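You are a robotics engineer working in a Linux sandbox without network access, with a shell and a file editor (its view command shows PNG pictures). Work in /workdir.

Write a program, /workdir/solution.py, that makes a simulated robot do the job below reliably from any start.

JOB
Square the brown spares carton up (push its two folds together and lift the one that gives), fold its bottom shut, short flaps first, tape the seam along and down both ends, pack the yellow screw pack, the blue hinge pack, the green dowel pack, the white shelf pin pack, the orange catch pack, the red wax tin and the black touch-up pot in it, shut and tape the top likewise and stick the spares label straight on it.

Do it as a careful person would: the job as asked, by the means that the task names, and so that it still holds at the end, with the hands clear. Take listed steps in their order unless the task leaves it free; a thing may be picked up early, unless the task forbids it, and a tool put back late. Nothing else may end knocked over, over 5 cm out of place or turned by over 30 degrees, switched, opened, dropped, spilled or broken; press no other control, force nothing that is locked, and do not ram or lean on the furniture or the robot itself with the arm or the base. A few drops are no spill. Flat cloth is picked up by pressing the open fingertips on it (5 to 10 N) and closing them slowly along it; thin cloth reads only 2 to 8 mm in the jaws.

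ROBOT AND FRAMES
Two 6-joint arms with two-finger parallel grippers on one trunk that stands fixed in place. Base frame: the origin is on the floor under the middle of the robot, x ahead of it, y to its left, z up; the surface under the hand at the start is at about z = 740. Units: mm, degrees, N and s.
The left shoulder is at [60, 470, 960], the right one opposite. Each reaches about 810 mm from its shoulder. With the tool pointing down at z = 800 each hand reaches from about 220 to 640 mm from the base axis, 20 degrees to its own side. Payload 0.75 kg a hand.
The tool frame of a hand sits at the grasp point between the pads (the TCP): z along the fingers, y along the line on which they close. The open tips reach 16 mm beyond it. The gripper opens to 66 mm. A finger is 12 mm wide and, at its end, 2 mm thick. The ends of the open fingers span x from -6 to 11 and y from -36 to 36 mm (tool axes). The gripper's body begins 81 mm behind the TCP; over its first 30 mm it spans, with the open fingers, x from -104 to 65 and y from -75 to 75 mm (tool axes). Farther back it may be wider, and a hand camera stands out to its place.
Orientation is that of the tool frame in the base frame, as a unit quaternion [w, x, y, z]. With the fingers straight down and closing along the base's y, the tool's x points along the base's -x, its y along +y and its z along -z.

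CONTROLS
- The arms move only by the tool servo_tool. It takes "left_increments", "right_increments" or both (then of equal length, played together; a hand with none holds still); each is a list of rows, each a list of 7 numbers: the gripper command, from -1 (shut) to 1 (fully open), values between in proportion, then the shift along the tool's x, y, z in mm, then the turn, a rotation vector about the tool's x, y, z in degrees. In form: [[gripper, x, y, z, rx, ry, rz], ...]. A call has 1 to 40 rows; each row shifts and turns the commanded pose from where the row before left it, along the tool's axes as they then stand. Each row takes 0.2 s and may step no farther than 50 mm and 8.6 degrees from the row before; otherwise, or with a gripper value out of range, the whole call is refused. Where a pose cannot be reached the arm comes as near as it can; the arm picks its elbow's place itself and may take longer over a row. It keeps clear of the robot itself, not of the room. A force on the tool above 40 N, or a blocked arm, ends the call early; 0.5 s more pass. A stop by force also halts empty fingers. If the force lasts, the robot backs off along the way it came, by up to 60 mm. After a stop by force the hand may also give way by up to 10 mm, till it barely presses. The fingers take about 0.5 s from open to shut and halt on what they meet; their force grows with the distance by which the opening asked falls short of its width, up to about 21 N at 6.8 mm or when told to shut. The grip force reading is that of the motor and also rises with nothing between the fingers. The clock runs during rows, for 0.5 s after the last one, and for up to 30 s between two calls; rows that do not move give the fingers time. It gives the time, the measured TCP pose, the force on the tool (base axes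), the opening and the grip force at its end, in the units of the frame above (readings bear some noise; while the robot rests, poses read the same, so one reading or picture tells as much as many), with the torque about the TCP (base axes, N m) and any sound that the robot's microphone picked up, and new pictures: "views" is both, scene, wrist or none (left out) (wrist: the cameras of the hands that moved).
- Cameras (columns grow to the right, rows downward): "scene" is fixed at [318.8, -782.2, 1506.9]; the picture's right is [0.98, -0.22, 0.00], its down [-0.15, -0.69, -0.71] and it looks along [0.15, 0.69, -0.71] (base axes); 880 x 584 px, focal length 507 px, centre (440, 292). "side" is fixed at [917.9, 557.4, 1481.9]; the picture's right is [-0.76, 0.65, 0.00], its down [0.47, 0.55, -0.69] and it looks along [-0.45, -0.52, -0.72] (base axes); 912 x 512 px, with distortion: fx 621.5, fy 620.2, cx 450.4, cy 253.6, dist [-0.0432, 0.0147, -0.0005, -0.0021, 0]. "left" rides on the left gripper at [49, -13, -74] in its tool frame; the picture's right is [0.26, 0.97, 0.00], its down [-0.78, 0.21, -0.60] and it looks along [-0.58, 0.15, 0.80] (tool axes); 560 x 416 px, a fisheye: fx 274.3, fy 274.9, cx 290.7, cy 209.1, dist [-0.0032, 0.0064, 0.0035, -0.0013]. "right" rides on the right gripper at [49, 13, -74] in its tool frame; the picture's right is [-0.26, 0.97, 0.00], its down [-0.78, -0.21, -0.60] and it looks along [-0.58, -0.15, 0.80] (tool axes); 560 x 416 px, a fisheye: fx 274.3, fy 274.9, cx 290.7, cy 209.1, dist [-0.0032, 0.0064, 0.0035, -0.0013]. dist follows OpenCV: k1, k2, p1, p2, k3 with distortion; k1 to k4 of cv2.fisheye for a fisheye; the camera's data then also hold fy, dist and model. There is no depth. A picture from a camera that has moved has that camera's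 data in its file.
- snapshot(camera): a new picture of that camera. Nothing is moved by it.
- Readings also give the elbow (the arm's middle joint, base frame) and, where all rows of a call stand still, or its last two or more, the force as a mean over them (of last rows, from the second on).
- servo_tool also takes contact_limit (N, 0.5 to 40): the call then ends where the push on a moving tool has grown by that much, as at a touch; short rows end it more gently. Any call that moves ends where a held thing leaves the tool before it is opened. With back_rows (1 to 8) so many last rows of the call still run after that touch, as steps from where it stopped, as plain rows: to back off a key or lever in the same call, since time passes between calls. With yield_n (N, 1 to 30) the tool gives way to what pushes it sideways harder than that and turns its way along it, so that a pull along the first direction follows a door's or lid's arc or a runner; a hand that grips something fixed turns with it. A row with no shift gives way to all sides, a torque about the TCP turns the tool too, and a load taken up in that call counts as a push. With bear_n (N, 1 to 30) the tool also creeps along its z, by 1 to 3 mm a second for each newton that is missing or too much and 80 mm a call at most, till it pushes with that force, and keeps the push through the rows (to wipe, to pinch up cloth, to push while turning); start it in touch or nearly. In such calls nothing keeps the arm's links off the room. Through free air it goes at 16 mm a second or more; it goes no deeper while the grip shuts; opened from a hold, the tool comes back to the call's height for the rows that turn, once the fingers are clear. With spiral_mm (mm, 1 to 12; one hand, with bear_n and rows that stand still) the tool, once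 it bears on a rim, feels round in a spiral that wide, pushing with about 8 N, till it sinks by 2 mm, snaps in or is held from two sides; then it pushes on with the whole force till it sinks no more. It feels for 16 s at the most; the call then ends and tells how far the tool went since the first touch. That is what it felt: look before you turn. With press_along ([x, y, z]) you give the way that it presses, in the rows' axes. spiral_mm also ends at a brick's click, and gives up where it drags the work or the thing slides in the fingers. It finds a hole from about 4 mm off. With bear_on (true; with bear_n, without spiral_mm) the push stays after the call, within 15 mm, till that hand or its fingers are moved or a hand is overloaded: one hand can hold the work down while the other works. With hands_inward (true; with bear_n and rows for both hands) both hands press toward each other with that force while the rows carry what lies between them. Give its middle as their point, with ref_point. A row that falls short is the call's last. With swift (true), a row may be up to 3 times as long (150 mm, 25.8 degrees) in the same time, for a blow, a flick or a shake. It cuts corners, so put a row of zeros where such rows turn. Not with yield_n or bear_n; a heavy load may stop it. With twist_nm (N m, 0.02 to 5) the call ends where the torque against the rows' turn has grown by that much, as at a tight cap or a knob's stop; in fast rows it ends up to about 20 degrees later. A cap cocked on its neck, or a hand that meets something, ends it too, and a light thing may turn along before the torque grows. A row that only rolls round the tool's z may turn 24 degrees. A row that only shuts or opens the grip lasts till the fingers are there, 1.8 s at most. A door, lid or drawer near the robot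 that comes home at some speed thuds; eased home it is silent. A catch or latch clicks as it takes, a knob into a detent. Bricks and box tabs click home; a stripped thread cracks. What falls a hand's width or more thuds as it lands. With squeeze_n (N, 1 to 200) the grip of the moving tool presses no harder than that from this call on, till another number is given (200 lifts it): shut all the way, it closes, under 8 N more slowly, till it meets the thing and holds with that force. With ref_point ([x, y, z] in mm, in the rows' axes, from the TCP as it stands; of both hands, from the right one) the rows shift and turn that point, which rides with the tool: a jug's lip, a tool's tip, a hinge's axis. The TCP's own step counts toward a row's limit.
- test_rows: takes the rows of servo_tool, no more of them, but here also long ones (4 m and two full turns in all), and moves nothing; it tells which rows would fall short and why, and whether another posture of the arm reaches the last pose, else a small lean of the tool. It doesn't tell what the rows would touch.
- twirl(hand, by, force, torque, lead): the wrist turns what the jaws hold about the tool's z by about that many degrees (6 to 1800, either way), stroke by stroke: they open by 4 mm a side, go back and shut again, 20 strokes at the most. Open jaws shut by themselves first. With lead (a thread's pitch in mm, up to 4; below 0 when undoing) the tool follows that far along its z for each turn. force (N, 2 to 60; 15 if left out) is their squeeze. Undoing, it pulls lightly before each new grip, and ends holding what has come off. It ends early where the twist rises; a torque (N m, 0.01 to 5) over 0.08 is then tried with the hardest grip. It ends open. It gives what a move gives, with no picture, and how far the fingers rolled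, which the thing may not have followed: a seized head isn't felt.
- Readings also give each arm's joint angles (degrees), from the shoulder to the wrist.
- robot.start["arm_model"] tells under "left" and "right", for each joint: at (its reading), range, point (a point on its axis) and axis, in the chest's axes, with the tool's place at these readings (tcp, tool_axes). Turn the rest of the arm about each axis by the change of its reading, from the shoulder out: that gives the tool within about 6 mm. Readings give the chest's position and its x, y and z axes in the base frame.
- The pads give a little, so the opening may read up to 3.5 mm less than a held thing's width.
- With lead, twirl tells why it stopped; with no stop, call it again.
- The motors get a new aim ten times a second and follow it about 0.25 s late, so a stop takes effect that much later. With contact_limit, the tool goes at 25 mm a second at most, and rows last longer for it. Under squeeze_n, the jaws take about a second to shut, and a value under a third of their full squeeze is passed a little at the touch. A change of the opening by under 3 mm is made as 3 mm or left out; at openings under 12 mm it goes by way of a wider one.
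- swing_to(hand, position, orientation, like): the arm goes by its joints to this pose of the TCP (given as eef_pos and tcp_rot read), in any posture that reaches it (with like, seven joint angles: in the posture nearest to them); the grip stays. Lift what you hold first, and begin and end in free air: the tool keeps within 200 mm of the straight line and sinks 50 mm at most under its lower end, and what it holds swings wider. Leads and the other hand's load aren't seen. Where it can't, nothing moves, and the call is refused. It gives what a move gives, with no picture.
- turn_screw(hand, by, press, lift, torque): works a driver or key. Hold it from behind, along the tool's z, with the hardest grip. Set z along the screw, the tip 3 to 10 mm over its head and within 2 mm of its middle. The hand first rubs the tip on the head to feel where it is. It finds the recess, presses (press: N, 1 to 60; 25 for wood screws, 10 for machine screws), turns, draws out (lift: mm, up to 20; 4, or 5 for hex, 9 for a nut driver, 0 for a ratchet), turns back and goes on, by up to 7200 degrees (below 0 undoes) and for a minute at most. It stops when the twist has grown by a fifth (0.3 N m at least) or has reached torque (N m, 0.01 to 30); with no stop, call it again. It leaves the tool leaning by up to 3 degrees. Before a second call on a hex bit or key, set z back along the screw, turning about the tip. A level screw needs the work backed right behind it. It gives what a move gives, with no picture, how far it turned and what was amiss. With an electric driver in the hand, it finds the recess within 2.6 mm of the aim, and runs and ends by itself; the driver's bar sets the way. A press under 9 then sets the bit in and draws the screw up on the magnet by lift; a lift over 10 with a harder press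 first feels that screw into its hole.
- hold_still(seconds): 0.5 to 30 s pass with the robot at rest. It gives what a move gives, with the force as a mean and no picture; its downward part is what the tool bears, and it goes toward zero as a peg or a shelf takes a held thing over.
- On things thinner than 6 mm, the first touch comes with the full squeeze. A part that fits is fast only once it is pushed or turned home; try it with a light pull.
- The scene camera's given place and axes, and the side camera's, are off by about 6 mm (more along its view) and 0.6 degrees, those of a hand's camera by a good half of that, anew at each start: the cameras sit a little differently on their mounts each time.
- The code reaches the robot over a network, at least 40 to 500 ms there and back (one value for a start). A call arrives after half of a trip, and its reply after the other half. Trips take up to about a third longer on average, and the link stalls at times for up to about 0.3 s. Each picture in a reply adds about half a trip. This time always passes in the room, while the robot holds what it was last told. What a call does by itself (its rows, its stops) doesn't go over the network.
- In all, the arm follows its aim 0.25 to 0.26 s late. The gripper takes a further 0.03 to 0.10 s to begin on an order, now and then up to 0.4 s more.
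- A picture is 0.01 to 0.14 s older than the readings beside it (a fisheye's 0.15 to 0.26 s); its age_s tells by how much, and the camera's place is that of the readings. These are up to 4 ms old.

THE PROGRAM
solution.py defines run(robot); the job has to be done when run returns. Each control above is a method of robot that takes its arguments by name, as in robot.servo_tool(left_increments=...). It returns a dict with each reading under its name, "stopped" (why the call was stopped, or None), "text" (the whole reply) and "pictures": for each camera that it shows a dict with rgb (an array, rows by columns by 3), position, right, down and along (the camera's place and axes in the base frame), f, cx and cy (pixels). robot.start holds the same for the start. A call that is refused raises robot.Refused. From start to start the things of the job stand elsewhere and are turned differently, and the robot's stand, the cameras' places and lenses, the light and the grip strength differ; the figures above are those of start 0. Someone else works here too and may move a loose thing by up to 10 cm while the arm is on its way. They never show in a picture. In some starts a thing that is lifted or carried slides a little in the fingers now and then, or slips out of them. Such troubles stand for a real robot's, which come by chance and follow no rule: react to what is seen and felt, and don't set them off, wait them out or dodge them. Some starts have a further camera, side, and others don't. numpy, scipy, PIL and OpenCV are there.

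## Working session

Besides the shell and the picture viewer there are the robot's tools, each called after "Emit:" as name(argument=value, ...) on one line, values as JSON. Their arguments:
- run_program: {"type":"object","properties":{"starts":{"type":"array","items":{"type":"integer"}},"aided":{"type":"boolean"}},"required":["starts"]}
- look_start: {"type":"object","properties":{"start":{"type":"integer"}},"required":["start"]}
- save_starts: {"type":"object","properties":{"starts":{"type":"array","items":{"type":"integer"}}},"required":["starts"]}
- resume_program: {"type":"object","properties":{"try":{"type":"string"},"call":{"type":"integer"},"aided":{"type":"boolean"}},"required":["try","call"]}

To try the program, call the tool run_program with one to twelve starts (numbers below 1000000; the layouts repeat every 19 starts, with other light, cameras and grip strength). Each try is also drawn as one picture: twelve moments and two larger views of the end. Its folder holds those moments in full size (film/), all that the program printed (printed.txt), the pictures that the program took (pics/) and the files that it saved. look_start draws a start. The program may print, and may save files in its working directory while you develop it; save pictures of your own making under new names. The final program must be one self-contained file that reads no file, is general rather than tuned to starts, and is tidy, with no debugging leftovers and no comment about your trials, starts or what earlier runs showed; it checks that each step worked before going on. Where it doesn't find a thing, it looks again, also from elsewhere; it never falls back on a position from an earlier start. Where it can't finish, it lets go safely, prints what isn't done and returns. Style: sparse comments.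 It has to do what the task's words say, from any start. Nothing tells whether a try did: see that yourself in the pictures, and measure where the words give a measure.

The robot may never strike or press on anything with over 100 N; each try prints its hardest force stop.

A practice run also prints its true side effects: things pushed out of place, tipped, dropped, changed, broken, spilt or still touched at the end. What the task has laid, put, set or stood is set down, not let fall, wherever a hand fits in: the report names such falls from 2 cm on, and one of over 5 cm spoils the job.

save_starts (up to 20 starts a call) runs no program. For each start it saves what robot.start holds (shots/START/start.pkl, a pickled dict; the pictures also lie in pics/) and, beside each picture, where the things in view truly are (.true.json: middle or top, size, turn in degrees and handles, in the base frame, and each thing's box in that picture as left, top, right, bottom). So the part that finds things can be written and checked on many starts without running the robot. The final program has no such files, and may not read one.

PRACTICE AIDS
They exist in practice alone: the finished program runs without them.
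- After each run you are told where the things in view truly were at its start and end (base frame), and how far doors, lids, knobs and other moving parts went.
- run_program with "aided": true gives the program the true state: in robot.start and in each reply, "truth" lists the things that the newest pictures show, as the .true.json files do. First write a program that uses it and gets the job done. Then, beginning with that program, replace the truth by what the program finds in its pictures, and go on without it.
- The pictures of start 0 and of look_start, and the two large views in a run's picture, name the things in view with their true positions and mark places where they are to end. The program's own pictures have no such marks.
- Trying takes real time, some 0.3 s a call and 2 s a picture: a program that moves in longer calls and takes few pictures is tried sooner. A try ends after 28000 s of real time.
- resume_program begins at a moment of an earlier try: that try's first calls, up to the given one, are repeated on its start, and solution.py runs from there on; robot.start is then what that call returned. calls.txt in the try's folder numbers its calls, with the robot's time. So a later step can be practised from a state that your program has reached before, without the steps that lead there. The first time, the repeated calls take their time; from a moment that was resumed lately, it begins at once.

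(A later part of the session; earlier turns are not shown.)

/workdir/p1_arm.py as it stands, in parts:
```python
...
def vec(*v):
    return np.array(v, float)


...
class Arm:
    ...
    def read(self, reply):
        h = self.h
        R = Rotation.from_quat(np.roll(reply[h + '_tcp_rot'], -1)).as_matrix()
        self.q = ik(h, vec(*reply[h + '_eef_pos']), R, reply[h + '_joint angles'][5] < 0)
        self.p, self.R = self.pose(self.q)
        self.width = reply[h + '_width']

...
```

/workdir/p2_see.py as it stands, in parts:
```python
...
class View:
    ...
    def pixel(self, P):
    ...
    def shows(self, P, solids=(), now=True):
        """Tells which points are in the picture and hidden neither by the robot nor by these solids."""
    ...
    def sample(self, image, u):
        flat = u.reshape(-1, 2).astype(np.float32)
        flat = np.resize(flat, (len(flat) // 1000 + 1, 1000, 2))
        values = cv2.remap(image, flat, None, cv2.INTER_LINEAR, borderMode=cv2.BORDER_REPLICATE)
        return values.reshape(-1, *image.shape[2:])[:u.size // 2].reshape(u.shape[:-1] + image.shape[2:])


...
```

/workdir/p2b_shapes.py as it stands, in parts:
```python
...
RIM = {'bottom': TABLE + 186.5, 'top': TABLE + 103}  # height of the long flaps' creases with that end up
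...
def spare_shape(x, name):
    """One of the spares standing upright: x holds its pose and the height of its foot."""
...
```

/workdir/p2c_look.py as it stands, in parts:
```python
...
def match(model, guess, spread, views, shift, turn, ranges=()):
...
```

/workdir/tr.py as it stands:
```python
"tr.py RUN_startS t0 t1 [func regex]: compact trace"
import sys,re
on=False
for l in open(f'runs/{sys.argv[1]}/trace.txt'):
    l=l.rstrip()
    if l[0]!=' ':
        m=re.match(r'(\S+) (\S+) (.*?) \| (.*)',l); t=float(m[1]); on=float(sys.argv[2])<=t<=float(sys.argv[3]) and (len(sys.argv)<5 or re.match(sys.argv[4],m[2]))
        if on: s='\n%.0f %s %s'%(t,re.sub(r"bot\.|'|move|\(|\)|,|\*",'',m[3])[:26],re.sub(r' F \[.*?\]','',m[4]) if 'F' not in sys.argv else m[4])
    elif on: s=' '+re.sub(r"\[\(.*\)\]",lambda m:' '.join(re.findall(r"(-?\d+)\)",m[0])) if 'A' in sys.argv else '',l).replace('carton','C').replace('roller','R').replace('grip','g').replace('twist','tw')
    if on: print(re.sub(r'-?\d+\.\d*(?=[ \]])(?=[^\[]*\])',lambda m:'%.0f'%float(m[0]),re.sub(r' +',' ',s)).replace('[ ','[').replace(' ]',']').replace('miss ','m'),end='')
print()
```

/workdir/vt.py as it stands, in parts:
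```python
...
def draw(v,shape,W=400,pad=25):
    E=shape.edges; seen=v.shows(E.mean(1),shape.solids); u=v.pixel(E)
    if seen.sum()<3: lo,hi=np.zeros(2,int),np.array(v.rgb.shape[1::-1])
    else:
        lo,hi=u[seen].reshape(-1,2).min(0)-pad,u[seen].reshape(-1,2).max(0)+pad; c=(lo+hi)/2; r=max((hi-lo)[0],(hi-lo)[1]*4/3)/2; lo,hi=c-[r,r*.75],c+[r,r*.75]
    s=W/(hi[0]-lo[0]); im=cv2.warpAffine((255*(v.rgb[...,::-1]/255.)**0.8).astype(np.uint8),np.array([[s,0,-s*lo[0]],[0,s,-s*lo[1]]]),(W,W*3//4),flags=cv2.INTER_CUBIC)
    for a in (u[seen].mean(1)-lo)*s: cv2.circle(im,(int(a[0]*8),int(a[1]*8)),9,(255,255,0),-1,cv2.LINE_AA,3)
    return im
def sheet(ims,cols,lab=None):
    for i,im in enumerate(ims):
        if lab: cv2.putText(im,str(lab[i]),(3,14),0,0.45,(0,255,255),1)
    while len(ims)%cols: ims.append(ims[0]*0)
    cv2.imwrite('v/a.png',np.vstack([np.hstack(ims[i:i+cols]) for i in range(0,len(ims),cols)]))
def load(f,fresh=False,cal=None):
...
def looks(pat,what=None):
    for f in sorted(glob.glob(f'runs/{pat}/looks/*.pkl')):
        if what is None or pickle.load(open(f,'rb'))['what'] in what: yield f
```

```bash
cd /workdir; ls runs/064_start14 runs/064_start14/film; ls runs/064_start14/looks | wc -l; ls runs/064_start14/reel | wc -l; cat runs/064_start14/*.json 2>/dev/null | head -c 1500; for s in 0 3 5 7 9; do echo == $s; tail -5 runs/064_start$s/printed.txt | cut -c1-300; done
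```

```text
runs/064_start14:
calls.txt
film
film.png
log.pkl
looks
pics
printed.txt
reel
solution.py
trace.txt

runs/064_start14/film:
00_0s.png
01_533s.png
02_1064s.png
03_1219s.png
04_1249s.png
05_1282s.png
06_1368s.png
07_1378s.png
08_1385s.png
09_1394s.png
10_1402s.png
11_1460s.png
39
279
== 0
MARK 9 stand_again t=801
 833 carton [361, -29, -91, 92, -48, -49, 3, 0] e [1, -3, 0, 2, 0, 0, 1, 0] 0.94 0.55
 862 carton [359, -32, -93, 91, -48, -49, -52, -50] e [0, -3, 0, 2, 0, 1, -53, 1] 0.94 0.61
MARK 10 spread t=868
FAILED 11 pack Stuck('the yellow screw pack was not found') [('pack', "p, R = grasp(see_spare(bot, name, P, [{'left': (p - 165 * R[:, 2], R, "), ('see_spare', 'return Place(find(bot, name, lambda x: spare_shape(x, name), (*P.pose,')] miss [ 0.8 -0.6  3.2] [ 3.4 -2.9  1.9]
== 3
MARK 5 long_flaps t=473
 479 tape gun [345, -390, 7] e [-2, -1, -1] 0.87 0.89
 517 grip [-8.9 -7.4] 35.9 [-8.1 -7.4 36.2 -0.4] 21.6
 551 grip [-11.  -8.] 33.7 [-10.2  -8.2  34.1   0.7] 21.6 ['rip', 'rip']
FAILED 6 tape Stuck('the roller missed the top of the carton') [('tape', "raise Stuck('the roller missed the top of the carton')")] miss [-2.4 -1.6  2.4] [  1.4  -1.1 -10. ]
== 5
 863 yellow scr [363, 311, -96, 749] e [1, 0, 0, 0] 0.58 0.59
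 902 blue hinge [381, 409, -103, 749] e [2, -1, 0, 0] 0.88 0.85
 940 green dowe [442, 297, -105, 749] e [1, -1, 0, 0] 0.94 0.76
 979 white shel [460, 396, -94, 749] e [2, 0, 0, 0] 0.96 0.61
FAILED 11 pack Stuck('stopped in row 6 (left hand): the held thing left the tool; the commanded pose is now the measured one') [('pack', "bot.move('left', (p + 30 * Z,), high, over, step=20)"), ('move', 'self.go(*({h: w} for w in waypoints), **options)')] miss [0. 0. 0.] [ 3.1 -3.3 -0.1]
== 7
MARK 9 stand_again t=724
 756 carton [417, -25, -89, 89, -48, -47, 3, -1] e [2, 5, 0, -1, 1, 1, 2, -2] 0.96 0.75
 783 carton [414, -27, -92, 89, -48, -47, -50, -48] e [2, 6, -1, -1, 1, 1, -51, 2] 0.97 0.74
MARK 10 spread t=788
FAILED 11 pack Stuck('the yellow screw pack was not found') [('pack', "p, R = grasp(see_spare(bot, name, P, [{'left': (p - 165 * R[:, 2], R, "), ('see_spare', 'return Place(find(bot, name, lambda x: spare_shape(x, name), (*P.pose,')] miss [-1.7 -1.   1.2] [ 3.1 -0.9  2.1]
== 9
 158 flat carto [480, 44, -90] e [0, -1, 0] 0.96 0.65
 181 opens True true 2.0 tip [353.   25.9 741.8]
 202 carton [486, 47, -91, 3, -3, 8, 3, -2] e [1, 0, 0, 1, -3, 8, 3, -2] 0.89 0.60
MARK 1 square t=206
FAILED 2 stand Stuck('a short flap was missed') [('stand_up', "raise Stuck('a short flap was missed')")] miss [ 0.1 -2.1  0.4] [ 0.2 -0.1  0.4]
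```

```bash
cd /workdir; export OMP_NUM_THREADS=1; cat > t14.py <<'E'
"t14.py RUN idx[,idx] : zoomed raw crops of the carton in looks"
exec(open('vt.py').read())
ims=[];lab=[]
def crop(v,c,r,W=520):
    P=c+r*np.array([(x,y,z) for x in(-1,1) for y in(-1,1) for z in(-.5,.3)]); u=v.pixel(P); lo,hi=u.min(0),u.max(0); m=(lo+hi)/2; h=max((hi-lo)[0],(hi-lo)[1]*4/3)/2; lo=m-[h,h*.75]; s=W/(2*h)
    return cv2.warpAffine((255*(v.rgb[...,::-1]/255.)**0.8).astype(np.uint8),np.array([[s,0,-s*lo[0]],[0,s,-s*lo[1]]]),(W,W*3//4),flags=cv2.INTER_CUBIC)
for pat in sys.argv[1].split(','):
  L=list(looks(pat))
  for i in sys.argv[2].split(','):
    bot,views,d=load(L[int(i)]); x=d.get('true'); x=d['guess'] if x is None else x
    for v in sorted(views,key=lambda v:v.name):
        if len(sys.argv)>3 and v.name not in sys.argv[3].split(','): continue
        ims.append(crop(v,vec(x[0],x[1],RIM[d['carton'][0]]),110)); lab.append(f'{pat} {i} {v.name} {d["step"][1]}')
sheet(ims,4 if len(ims)%3 else 3,lab)
E
python - <<'E'
import pickle,glob
for i,f in enumerate(sorted(glob.glob('runs/064_start14/looks/*.pkl'))):
    d=pickle.load(open(f,'rb')); print(i,d['what'][:8],d['step'][0],end='; ')
E
python t14.py 064_start14 -1,-3
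```

```text
0 tour 0; 1 label 0; 2 flat car 0; 3 flat car 1; 4 opens 1; 5 carton 1; 6 carton 2; 7 carton 3; 8 carton 4; 9 carton 5; 10 tape gun 6; 11 grip 6; 12 grip 6; 13 grip 6; 14 carton 6; 15 carton 7; 16 carton 8; 17 carton 9; 18 carton 10; 19 carton 10; 20 spares 11; 21 yellow s 11; 22 blue hin 11; 23 green do 11; 24 white sh 11; 25 orange c 11; 26 red wax  11; 27 black to 11; 28 carton 11; 29 carton 12; 30 carton 13; 31 carton 14; 32 tape gun 15; 33 grip 15; 34 grip 15; 35 grip 15; 36 carton 15; 37 label 16; 38 carton 16; 
```

View /workdir/v/a.png

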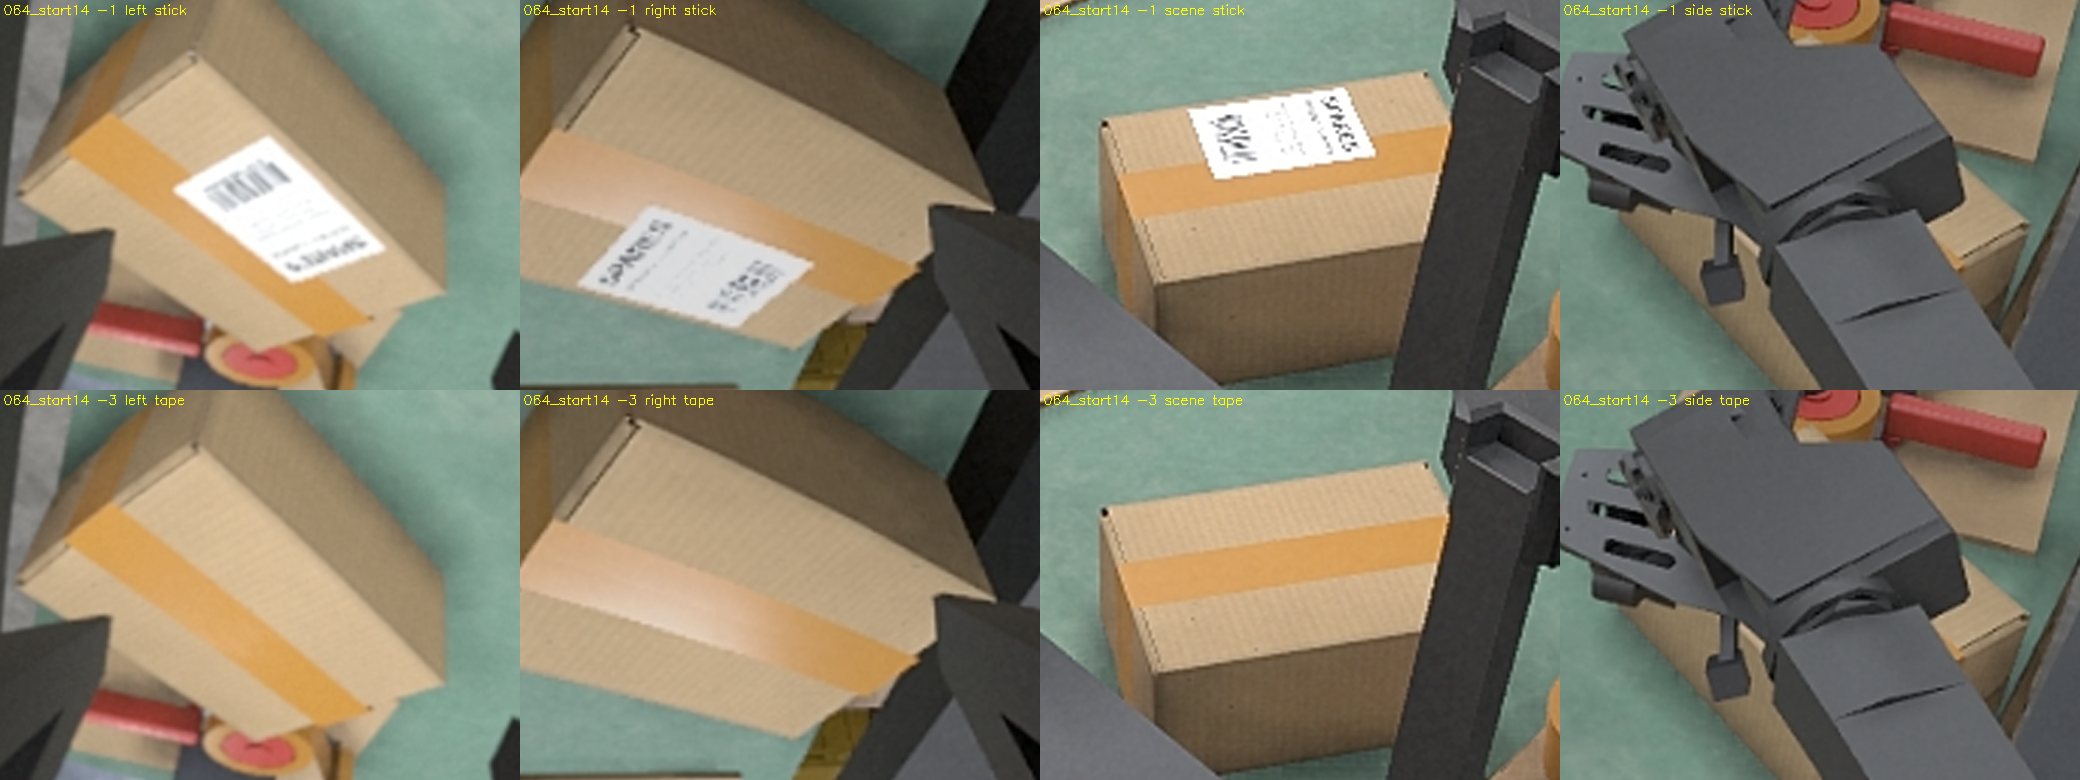

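```bash
cd /workdir; export OMP_NUM_THREADS=1; python tr.py 064_start14 1160 1330 tape | cut -c1-230; python - <<'E'
import cv2,glob,numpy as np
fs=sorted(glob.glob('runs/064_start14/reel/*side.jpg')); print([f[22:28] for f in fs if float(f[22:28])>1150])
E
```

```text
1194 right gun.way_toB step=20 r [550 -201 1118] m[1 -2 5] w 21.6 C [392 -28 792] yaw -28  R [185 2 30] g [-10 2 -9] phi 37.6 tw -0.8
1196 roll160 low 3 step=10 sett r [520 -184 1048] m[4 -3 -0] w 21.6 C [392 -28 792] yaw -28  R [162 2 -40] g [-9 2 -9] phi 38.1 tw -0.8
1198 roll160 low 3 step=10 sett r [514 -182 1049] m[-1 -0 0] w 21.6 C [392 -28 792] yaw -28  R [160 -0 -40] g [-10 2 -8] phi 38.0 tw -0.7
1201 roll148 low 3 step=10 sett r [503 -177 1043] m[-1 0 -0] w 21.6 C [392 -28 792] yaw -28  R [147 -4 -45] g [-9 2 -8] phi 38.4 tw -0.7
1202 roll148 low 3 step=10 sett r [501 -176 1043] m[-3 1 -1] w 21.6 C [392 -28 792] yaw -28  R [144 -2 -45] g [-9 2 -8] phi 37.8 tw -0.6
1205 rolla low 3 a low 3 -push r [488 -173 1047] m[2 -6 4] w 23.0 rip C [392 -28 792] yaw -28  R [135 -8 -43] g [-10 3 -8] phi 37.1 tw 6.4
1207 rolla low + 10 3 -push 1 r [490 -173 1057] m[4 -5 4] w 23.0 rip C [392 -28 792] yaw -28  R [136 -5 -34] g [-10 4 -9] phi 36.5 tw 6.8
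1209 rolla low + 20 4 -push 1 r [487 -172 1064] m[5 -6 0] w 23.0 C [392 -28 792] yaw -28  R [135 -5 -27] g [-11 3 -8] phi 36.5 tw 6.3
1211 rolla -12 5 -push 1 r [484 -170 1074] m[5 -6 -2] w 23.0 rip C [392 -28 792] yaw -28  R [135 -8 -17] g [-11 3 -8] phi 36.9 tw 6.5
1213 roll140 -10 5 r [491 -171 1078] m[2 -2 0] w 21.7 C [392 -28 792] yaw -28  R [150 4 -14] g [-12 3 -8] phi 34.8 tw 1.2
1215 roll144 6 7 r [487 -168 1093] m[2 -1 -2] w 21.7 C [392 -28 792] yaw -28  R [152 5 1] g [-11 2 -8] phi 34.7 tw 0.6
1219 roll134 23 7 108 23 2 sett r [472 -162 1116] m[-1 -1 4] w 21.7 C [392 -28 792] yaw -28  R [113 -2 24] g [-12 3 -8] phi 34.9 tw 0.9
1220 roll134 23 7 108 23 2 sett r [473 -160 1112] m[0 -0 -1] w 21.7 C [392 -28 792] yaw -28  R [111 -2 21] g [-12 2 -8] phi 34.5 tw 0.7
1223 roll108 14 0 108 14 0 0 -7 r [482 -162 1104] m[2 2 1] w 21.7 rip C [392 -28 792] yaw -28  R [114 0 13] g [-12 3 -9] phi 34.9 tw -1.2
1228 roll96 14 -1 -1.2 -7 0 14 r [399 -122 1099] m[1 -1 -1] w 21.7 rip, rip, rip C [392 -28 792] yaw -28  R [-7 -3 14] g [-12 2 -8] phi 34.6 tw -1.4
1233 left hold_shutB 0 4 hold_s l [359 114 952] m[1 -3 -1] w 65.8 C [392 -28 792] yaw -28  R [-10 -4 14] g [-12 1 -8] phi 34.8 tw -1.8
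1237 roll-85 14 -6 -1.2 -7 r [330 -86 1098] m[-1 -1 0] w 21.7 rip, rip C [392 -28 792] yaw -28  R [-92 -1 13] g [-13 2 -8] phi 34.3 tw -1.4
1240 left B.at-20 200 110 stead l [396 -52 908] m[5 -3 4] w 0.0 C [392 -28 792] yaw -28  R [-90 -4 13] g [-13 2 -8] phi 34.9 tw -1.1
1244 left steadyB 3 steadyB 3 1 l [396 -50 861] m[4 -1 3] w 0.0 C [392 -28 792] yaw -28  R [-92 -2 13] g [-12 2 -8] phi 34.3 tw -1.5
1246 roll-106 14 -6 -1.2 -7 r [312 -76 1098] m[-0 -0 -0] w 21.7 rip C [392 -28 792] yaw -28  R [-112 -1 13] g [-12 2 -8] phi 34.5 tw -1.5
1248 roll-112 14 -6 0 -2 -116 2 r [307 -74 1106] m[3 -2 -2] w 21.7 C [392 -28 792] yaw -28  R [-120 -2 22] g [-12 2 -8] phi 34.7 tw -1.0
1260 roll-130 24 18 -142 16 34 r [133 17 1080] m[-1 -3 1] w 21.7 C [392 -28 792] yaw -28  R [-133 -2 20] g [-11 3 -8] phi 34.8 tw -0.8
1266 roll-152 0 46 -154 -24 53 r [66 53 994] m[2 -3 2] w 21.7 C [392 -28 792] yaw -28  R [-142 -2 -13] g [-11 2 -8] phi 34.7 tw -1.0
1269 roll-134 -18 53 -134 -18 5 r [77 44 997] m[-8 -2 -4] w 23.0 rip C [392 -28 792] yaw -28  R [-136 -4 -20] g [-12 1 -8] phi 34.6 tw -5.8
1271 roll-134 -30 53 3 -1 r [78 42 990] m[-6 -3 3] w 23.0 C [392 -28 792] yaw -27  R [-136 -3 -28] g [-12 1 -7] phi 34.4 tw -5.9
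1273 roll-134 low - 3 53 3 -1 r [78 43 972] m[-6 -3 2] w 23.0 C [392 -28 792] yaw -27  R [-137 -2 -45] g [-11 1 -8] phi 34.0 tw -6.2
1276 roll-134 low - 3 45 3 0 r [99 32 991] m[-9 -1 -4] w 23.0 rip, snap, rip, snap, rip C [392 -28 792] yaw -27  R [-138 -3 -48] g [-11 1 -8] phi 34.6 tw -6.6
1280 roll-134 low - 3 35 2 0 r [130 17 1017] m[-10 1 -0] w 23.0 snap C [392 -28 792] yaw -27  R [-140 -1 -46] g [-11 1 -8] phi 34.6 tw -6.3
1282 roll-165 low + 2 30 r [125 20 1026] m[-2 -3 -3] w 23.0 C [392 -28 792] yaw -27  R [-173 -4 -50] g [-12 1 -8] phi 34.6 tw -5.8
1288 left steadyB 3 steadyB 70 l [332 399 1062] m[2 -1 2] w 65.9 C [392 -28 792] yaw -27  R [-173 -3 -48] g [-12 1 -8] phi 34.9 tw -5.6
1295 right gun.onB -170 45 5 gu r [474 -310 1135] m[-1 -2 2] w 22.4 C [392 -28 792] yaw -27  R [153 -124 47] g [-13 1 -10] phi 32.2 tw -4.6
['1193.5', '1196.5', '1198.0', '1200.6', '1202.0', '1204.7', '1206.7', '1208.8', '1210.8', '1212.9', '1215.1', '1218.7', '1220.2', '1222.8', '1228.2', '1232.7', '1237.3', '1240.4', '1243.6', '1246.1', '1248.5', '1259.6', '1266.0', '1268.9', '1270.9', '1273.2', '1276.2', '1279.5', '1281.7', '1287.8', '1294.8', '1365.9', '1367.3', '1369.4', '1370.8', '1372.9', '1374.3', '1376.3', '1377.8', '1379.8', '1381.3', '1383.3', '1384.8', '1386.4', '1387.8', '1392.3', '1393.8', '1396.2', '1398.3', '1402.1', '1407.0', '1409.2']
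```

View /workdir/runs/064_start14/film/11_1460s.png

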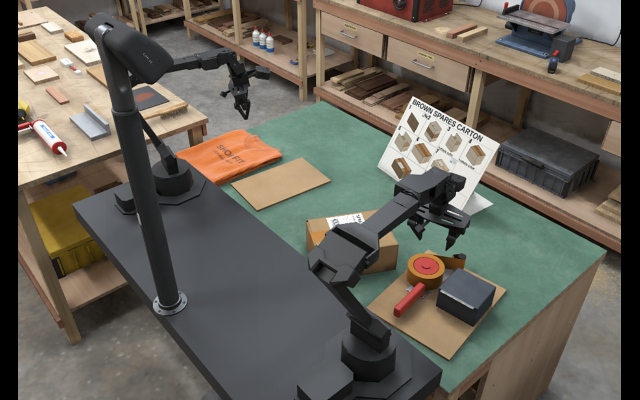

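```bash
cd /workdir; export OMP_NUM_THREADS=1; cat > t15.py <<'E'
"t15.py RUN t,t,.. cam x y z r : crops of reel frames about a point"
import sys,glob,pickle,cv2,numpy as np
ims=[]
for t in sys.argv[2].split(','):
  for cam in sys.argv[3].split(','):
    f=min(glob.glob(f'runs/{sys.argv[1]}/reel/*{cam}.jpg'),key=lambda f:abs(float(f.split('/')[-1][:6])-float(t))); d=pickle.load(open(f.rsplit('_',1)[0]+'.pkl','rb')); p,R,F,c=d['cams'][cam]
    v=(np.array(list(map(float,sys.argv[4:7])))-p)@R; u=v[:2]/v[2]*F+c; h=float(sys.argv[7])/v[2]*F[0]; W=390; s=W/2/h
    im=cv2.warpAffine((255*(cv2.imread(f)/255.)**0.75).astype(np.uint8),np.array([[s,0,-s*(u[0]-h)],[0,s,-s*(u[1]-h*.8)]]),(W,W*4//5),flags=cv2.INTER_CUBIC); cv2.putText(im,f.split('/')[-1],(3,14),0,0.45,(0,255,255),1); ims.append(im)
while len(ims)%4: ims.append(ims[0]*0)
cv2.imwrite('v/a.png',np.vstack([np.hstack(ims[i:i+4]) for i in range(0,len(ims),4)]))
E
python t15.py 064_start14 1213,1223,1228,1237,1273,1276,1282,1294 side 370 -110 820 190; cp v/a.png v/b.png; python t15.py 064_start14 1266,1269,1273,1276,1279.5,1282,1288,1294 scene 270 -60 820 120
```

```text
(no output)
```

View /workdir/v/b.png

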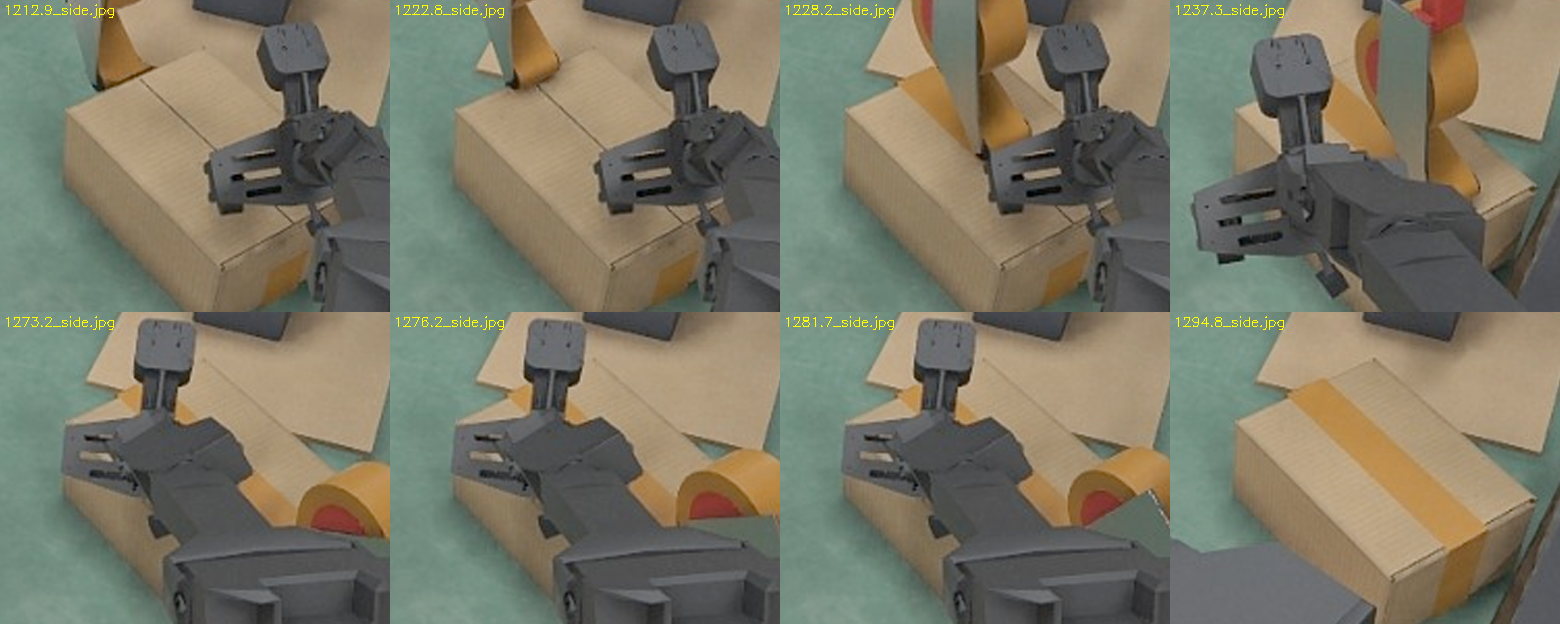

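View /workdir/v/a.png

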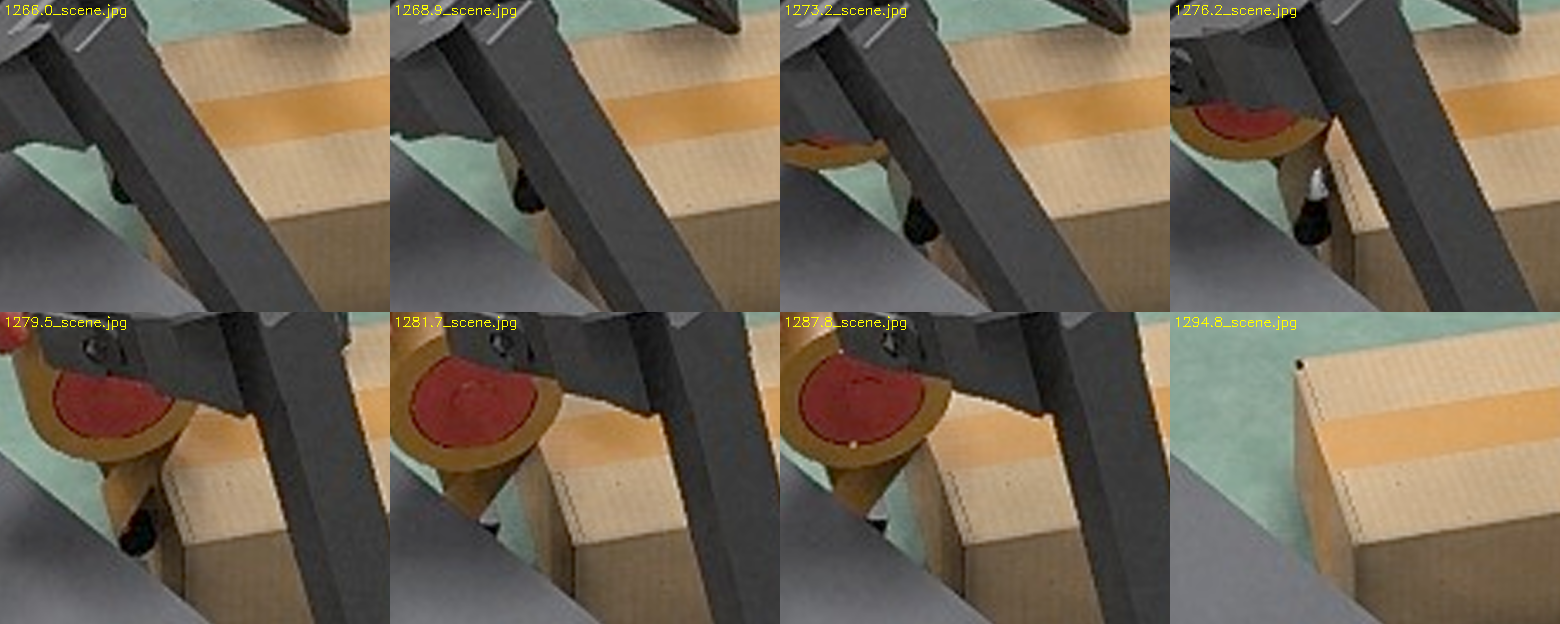

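```bash
cd /workdir; export OMP_NUM_THREADS=1; python t14.py 064_start14,064_start0,064_start5,064_start7 15,17 left,right
```

```text
(no output)
```

View /workdir/v/a.png

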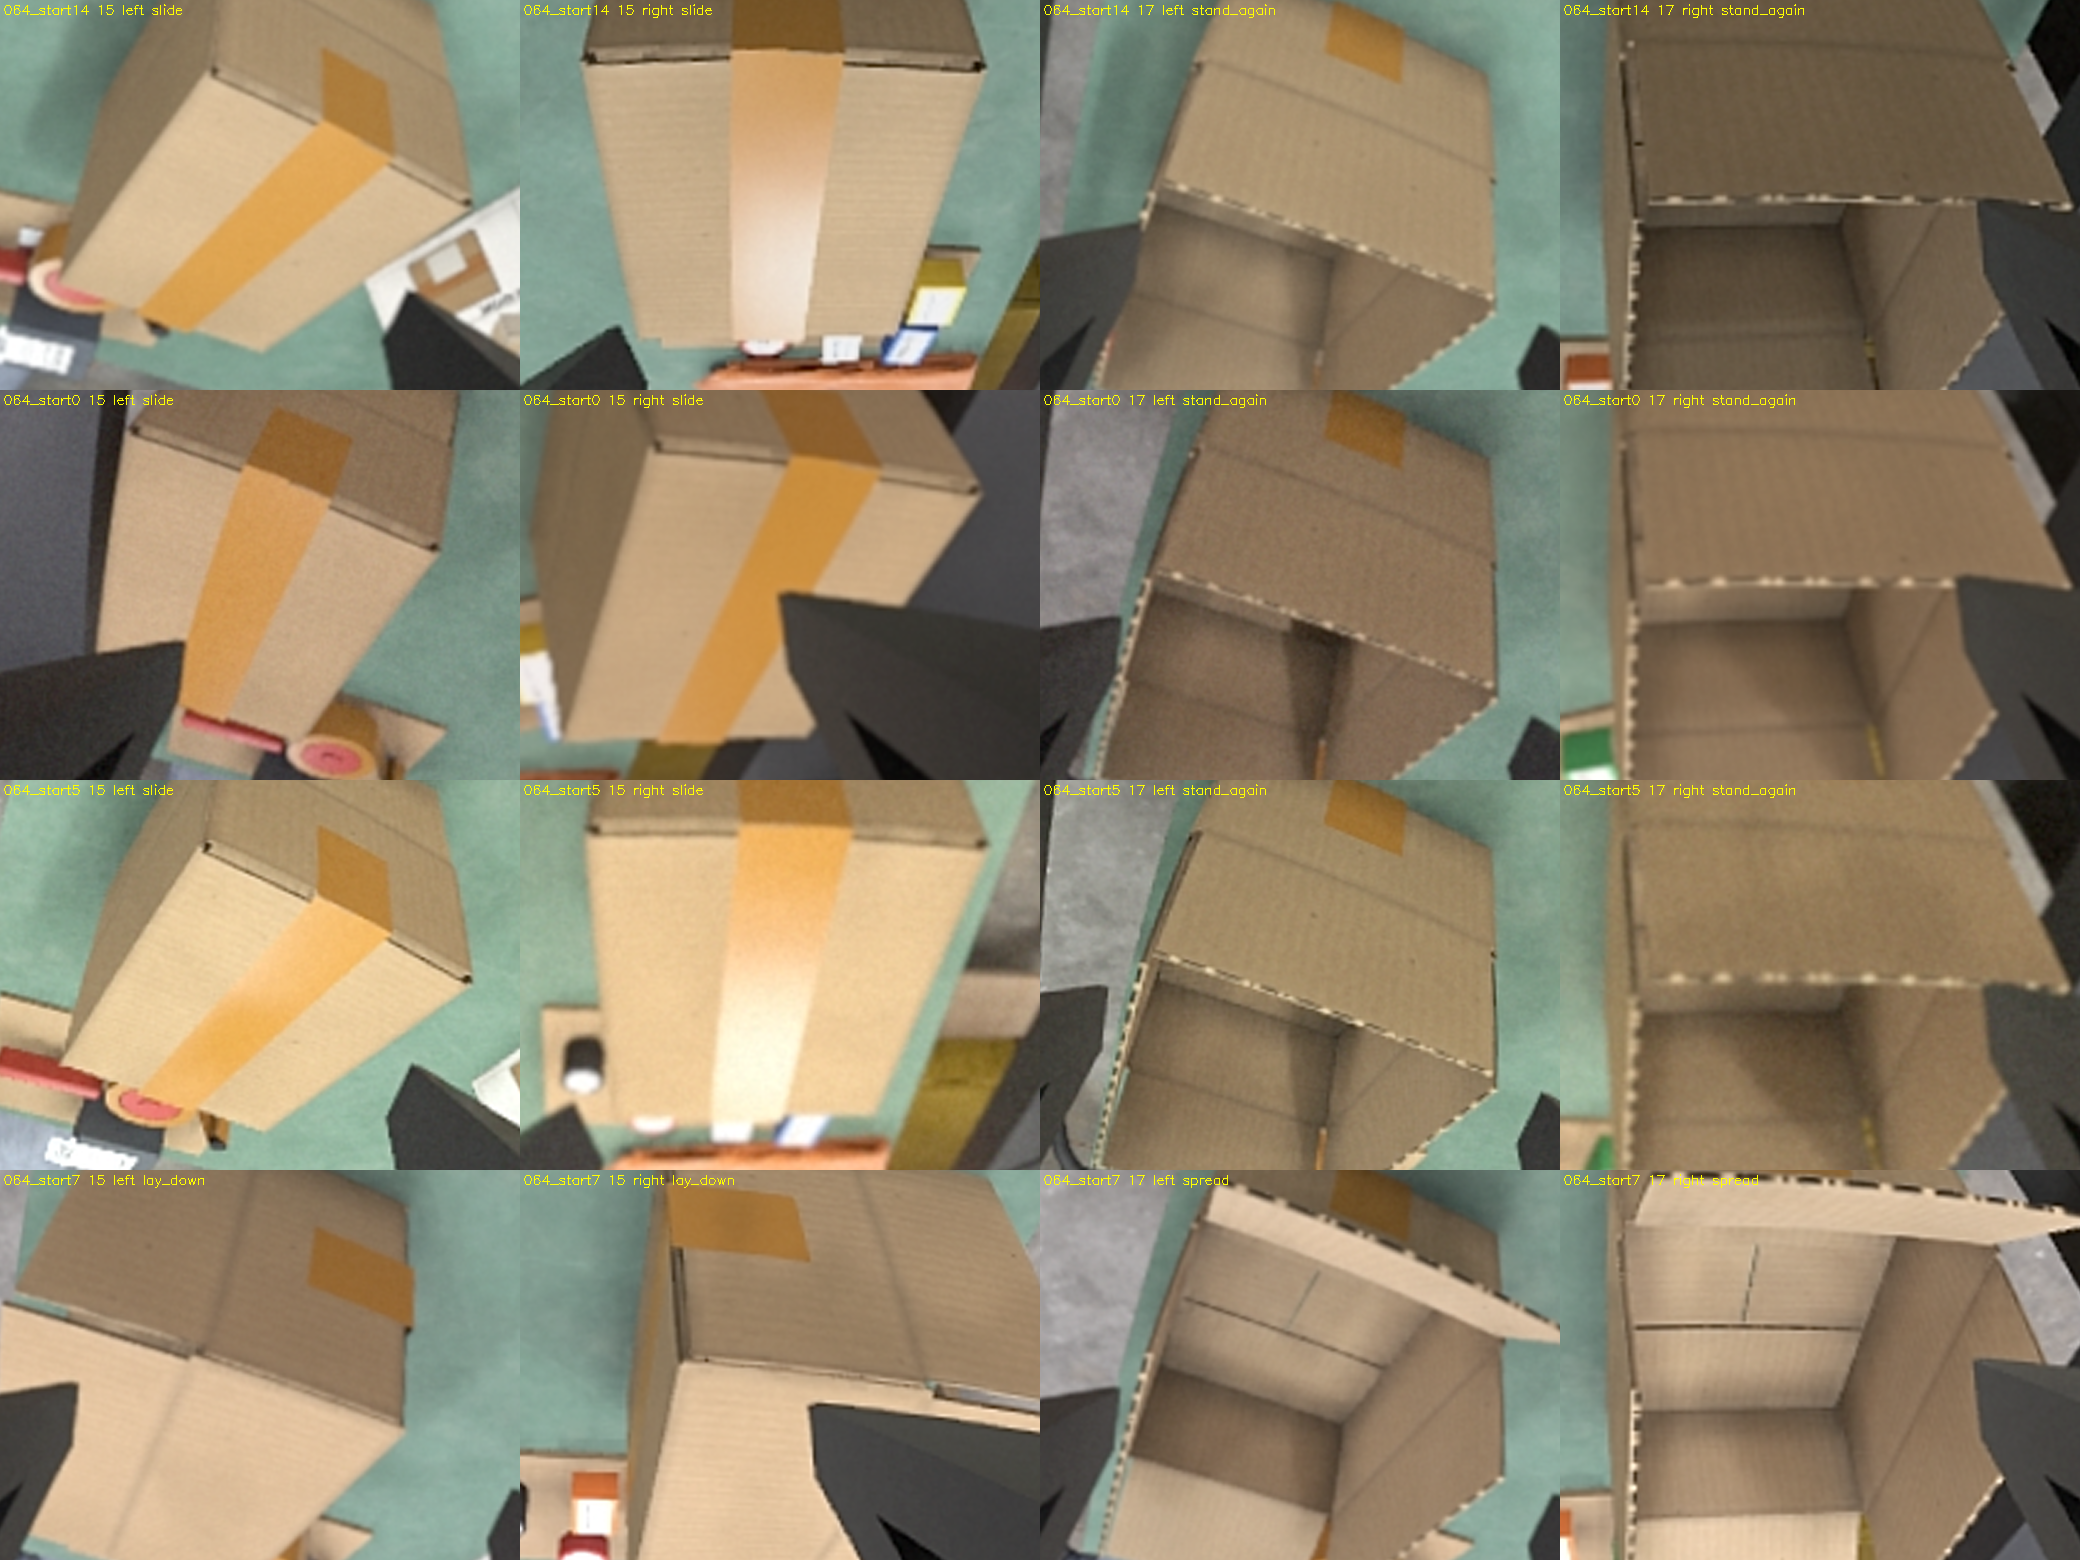

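```bash
cd /workdir; export OMP_NUM_THREADS=1; cat > t16.py <<'E'
exec(open('vt.py').read())
ims=[];lab=[]
for f in looks('064_start*',['yellow screw pack']):
    bot,views,d=load(f); w=d['what']; m=lambda x:spare_shape(x,w); t=d['truth'][w]; tr=vec(*t['centre'][:2],t['yaw'],749); print(f[9:16],d['guess'],tr)
    for v in views:
        sh=m(tr); P=sh.spots['yellow']; P=P[v.shows(P,sh.solids)]; 
        if len(P): print(v.name,len(P),np.percentile(v.sample(v.hsv,v.pixel(P)),[10,50,90],axis=0).T.round(2).tolist())
        ims.append(draw(v,m(tr),400,30)); lab.append(f[9:16])
    print([ (np.round(x-tr),round(a,2),round(s,2)) for x,a,s in (match(m,d['guess'],(6,6,8,0),views,*k) for k in((24,6),(150,40)))])
sheet(ims,4,lab)
E
python t16.py
```

```text
start0/ (np.float64(403.0000000000003), np.float64(264.40000000000026), np.float64(-157.5), np.float64(749.0)) [389. 251. -73. 749.]
left 20 [[39.01, 41.13, 48.38], [0.6, 0.67, 0.74], [65.31, 88.79, 141.36]]
[(array([ 11.,   4., -89.,   0.]), np.float64(0.54), np.float64(0.21)), (array([ 11.,   4., -90.,   0.]), np.float64(0.63), np.float64(0.22))]
start14 (np.float64(306.40000000000015), np.float64(311.20000000000033), np.float64(-90.0), np.float64(749.0)) [306. 320. -92. 749.]
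left 20 [[32.91, 40.96, 42.16], [0.4, 0.73, 0.76], [107.47, 124.49, 145.93]]
[(array([-1., -3.,  1.,  0.]), np.float64(0.51), np.float64(0.58)), (array([81., 99.,  2.,  0.]), np.float64(0.64), np.float64(0.36))]
start5/ (np.float64(364.0000000000002), np.float64(306.4000000000003), np.float64(-94.5), np.float64(749.0)) [362. 311. -96. 749.]
left 20 [[41.69, 42.29, 43.97], [0.69, 0.76, 0.79], [97.08, 119.53, 137.5]]
[(array([ 1., -0.,  0.,  0.]), np.float64(0.58), np.float64(0.59)), (array([ 1., -0., -0.,  0.]), np.float64(0.58), np.float64(0.58))]
start7/ (np.float64(410.8000000000003), np.float64(264.40000000000026), np.float64(9.0), np.float64(749.0)) [390. 250. -86. 749.]
left 20 [[41.31, 42.89, 57.23], [0.39, 0.68, 0.72], [104.58, 137.52, 218.12]]
[(array([14., 17., 91.,  0.]), np.float64(0.62), np.float64(0.16)), (array([14., 17., 91.,  0.]), np.float64(0.62), np.float64(0.16))]
```

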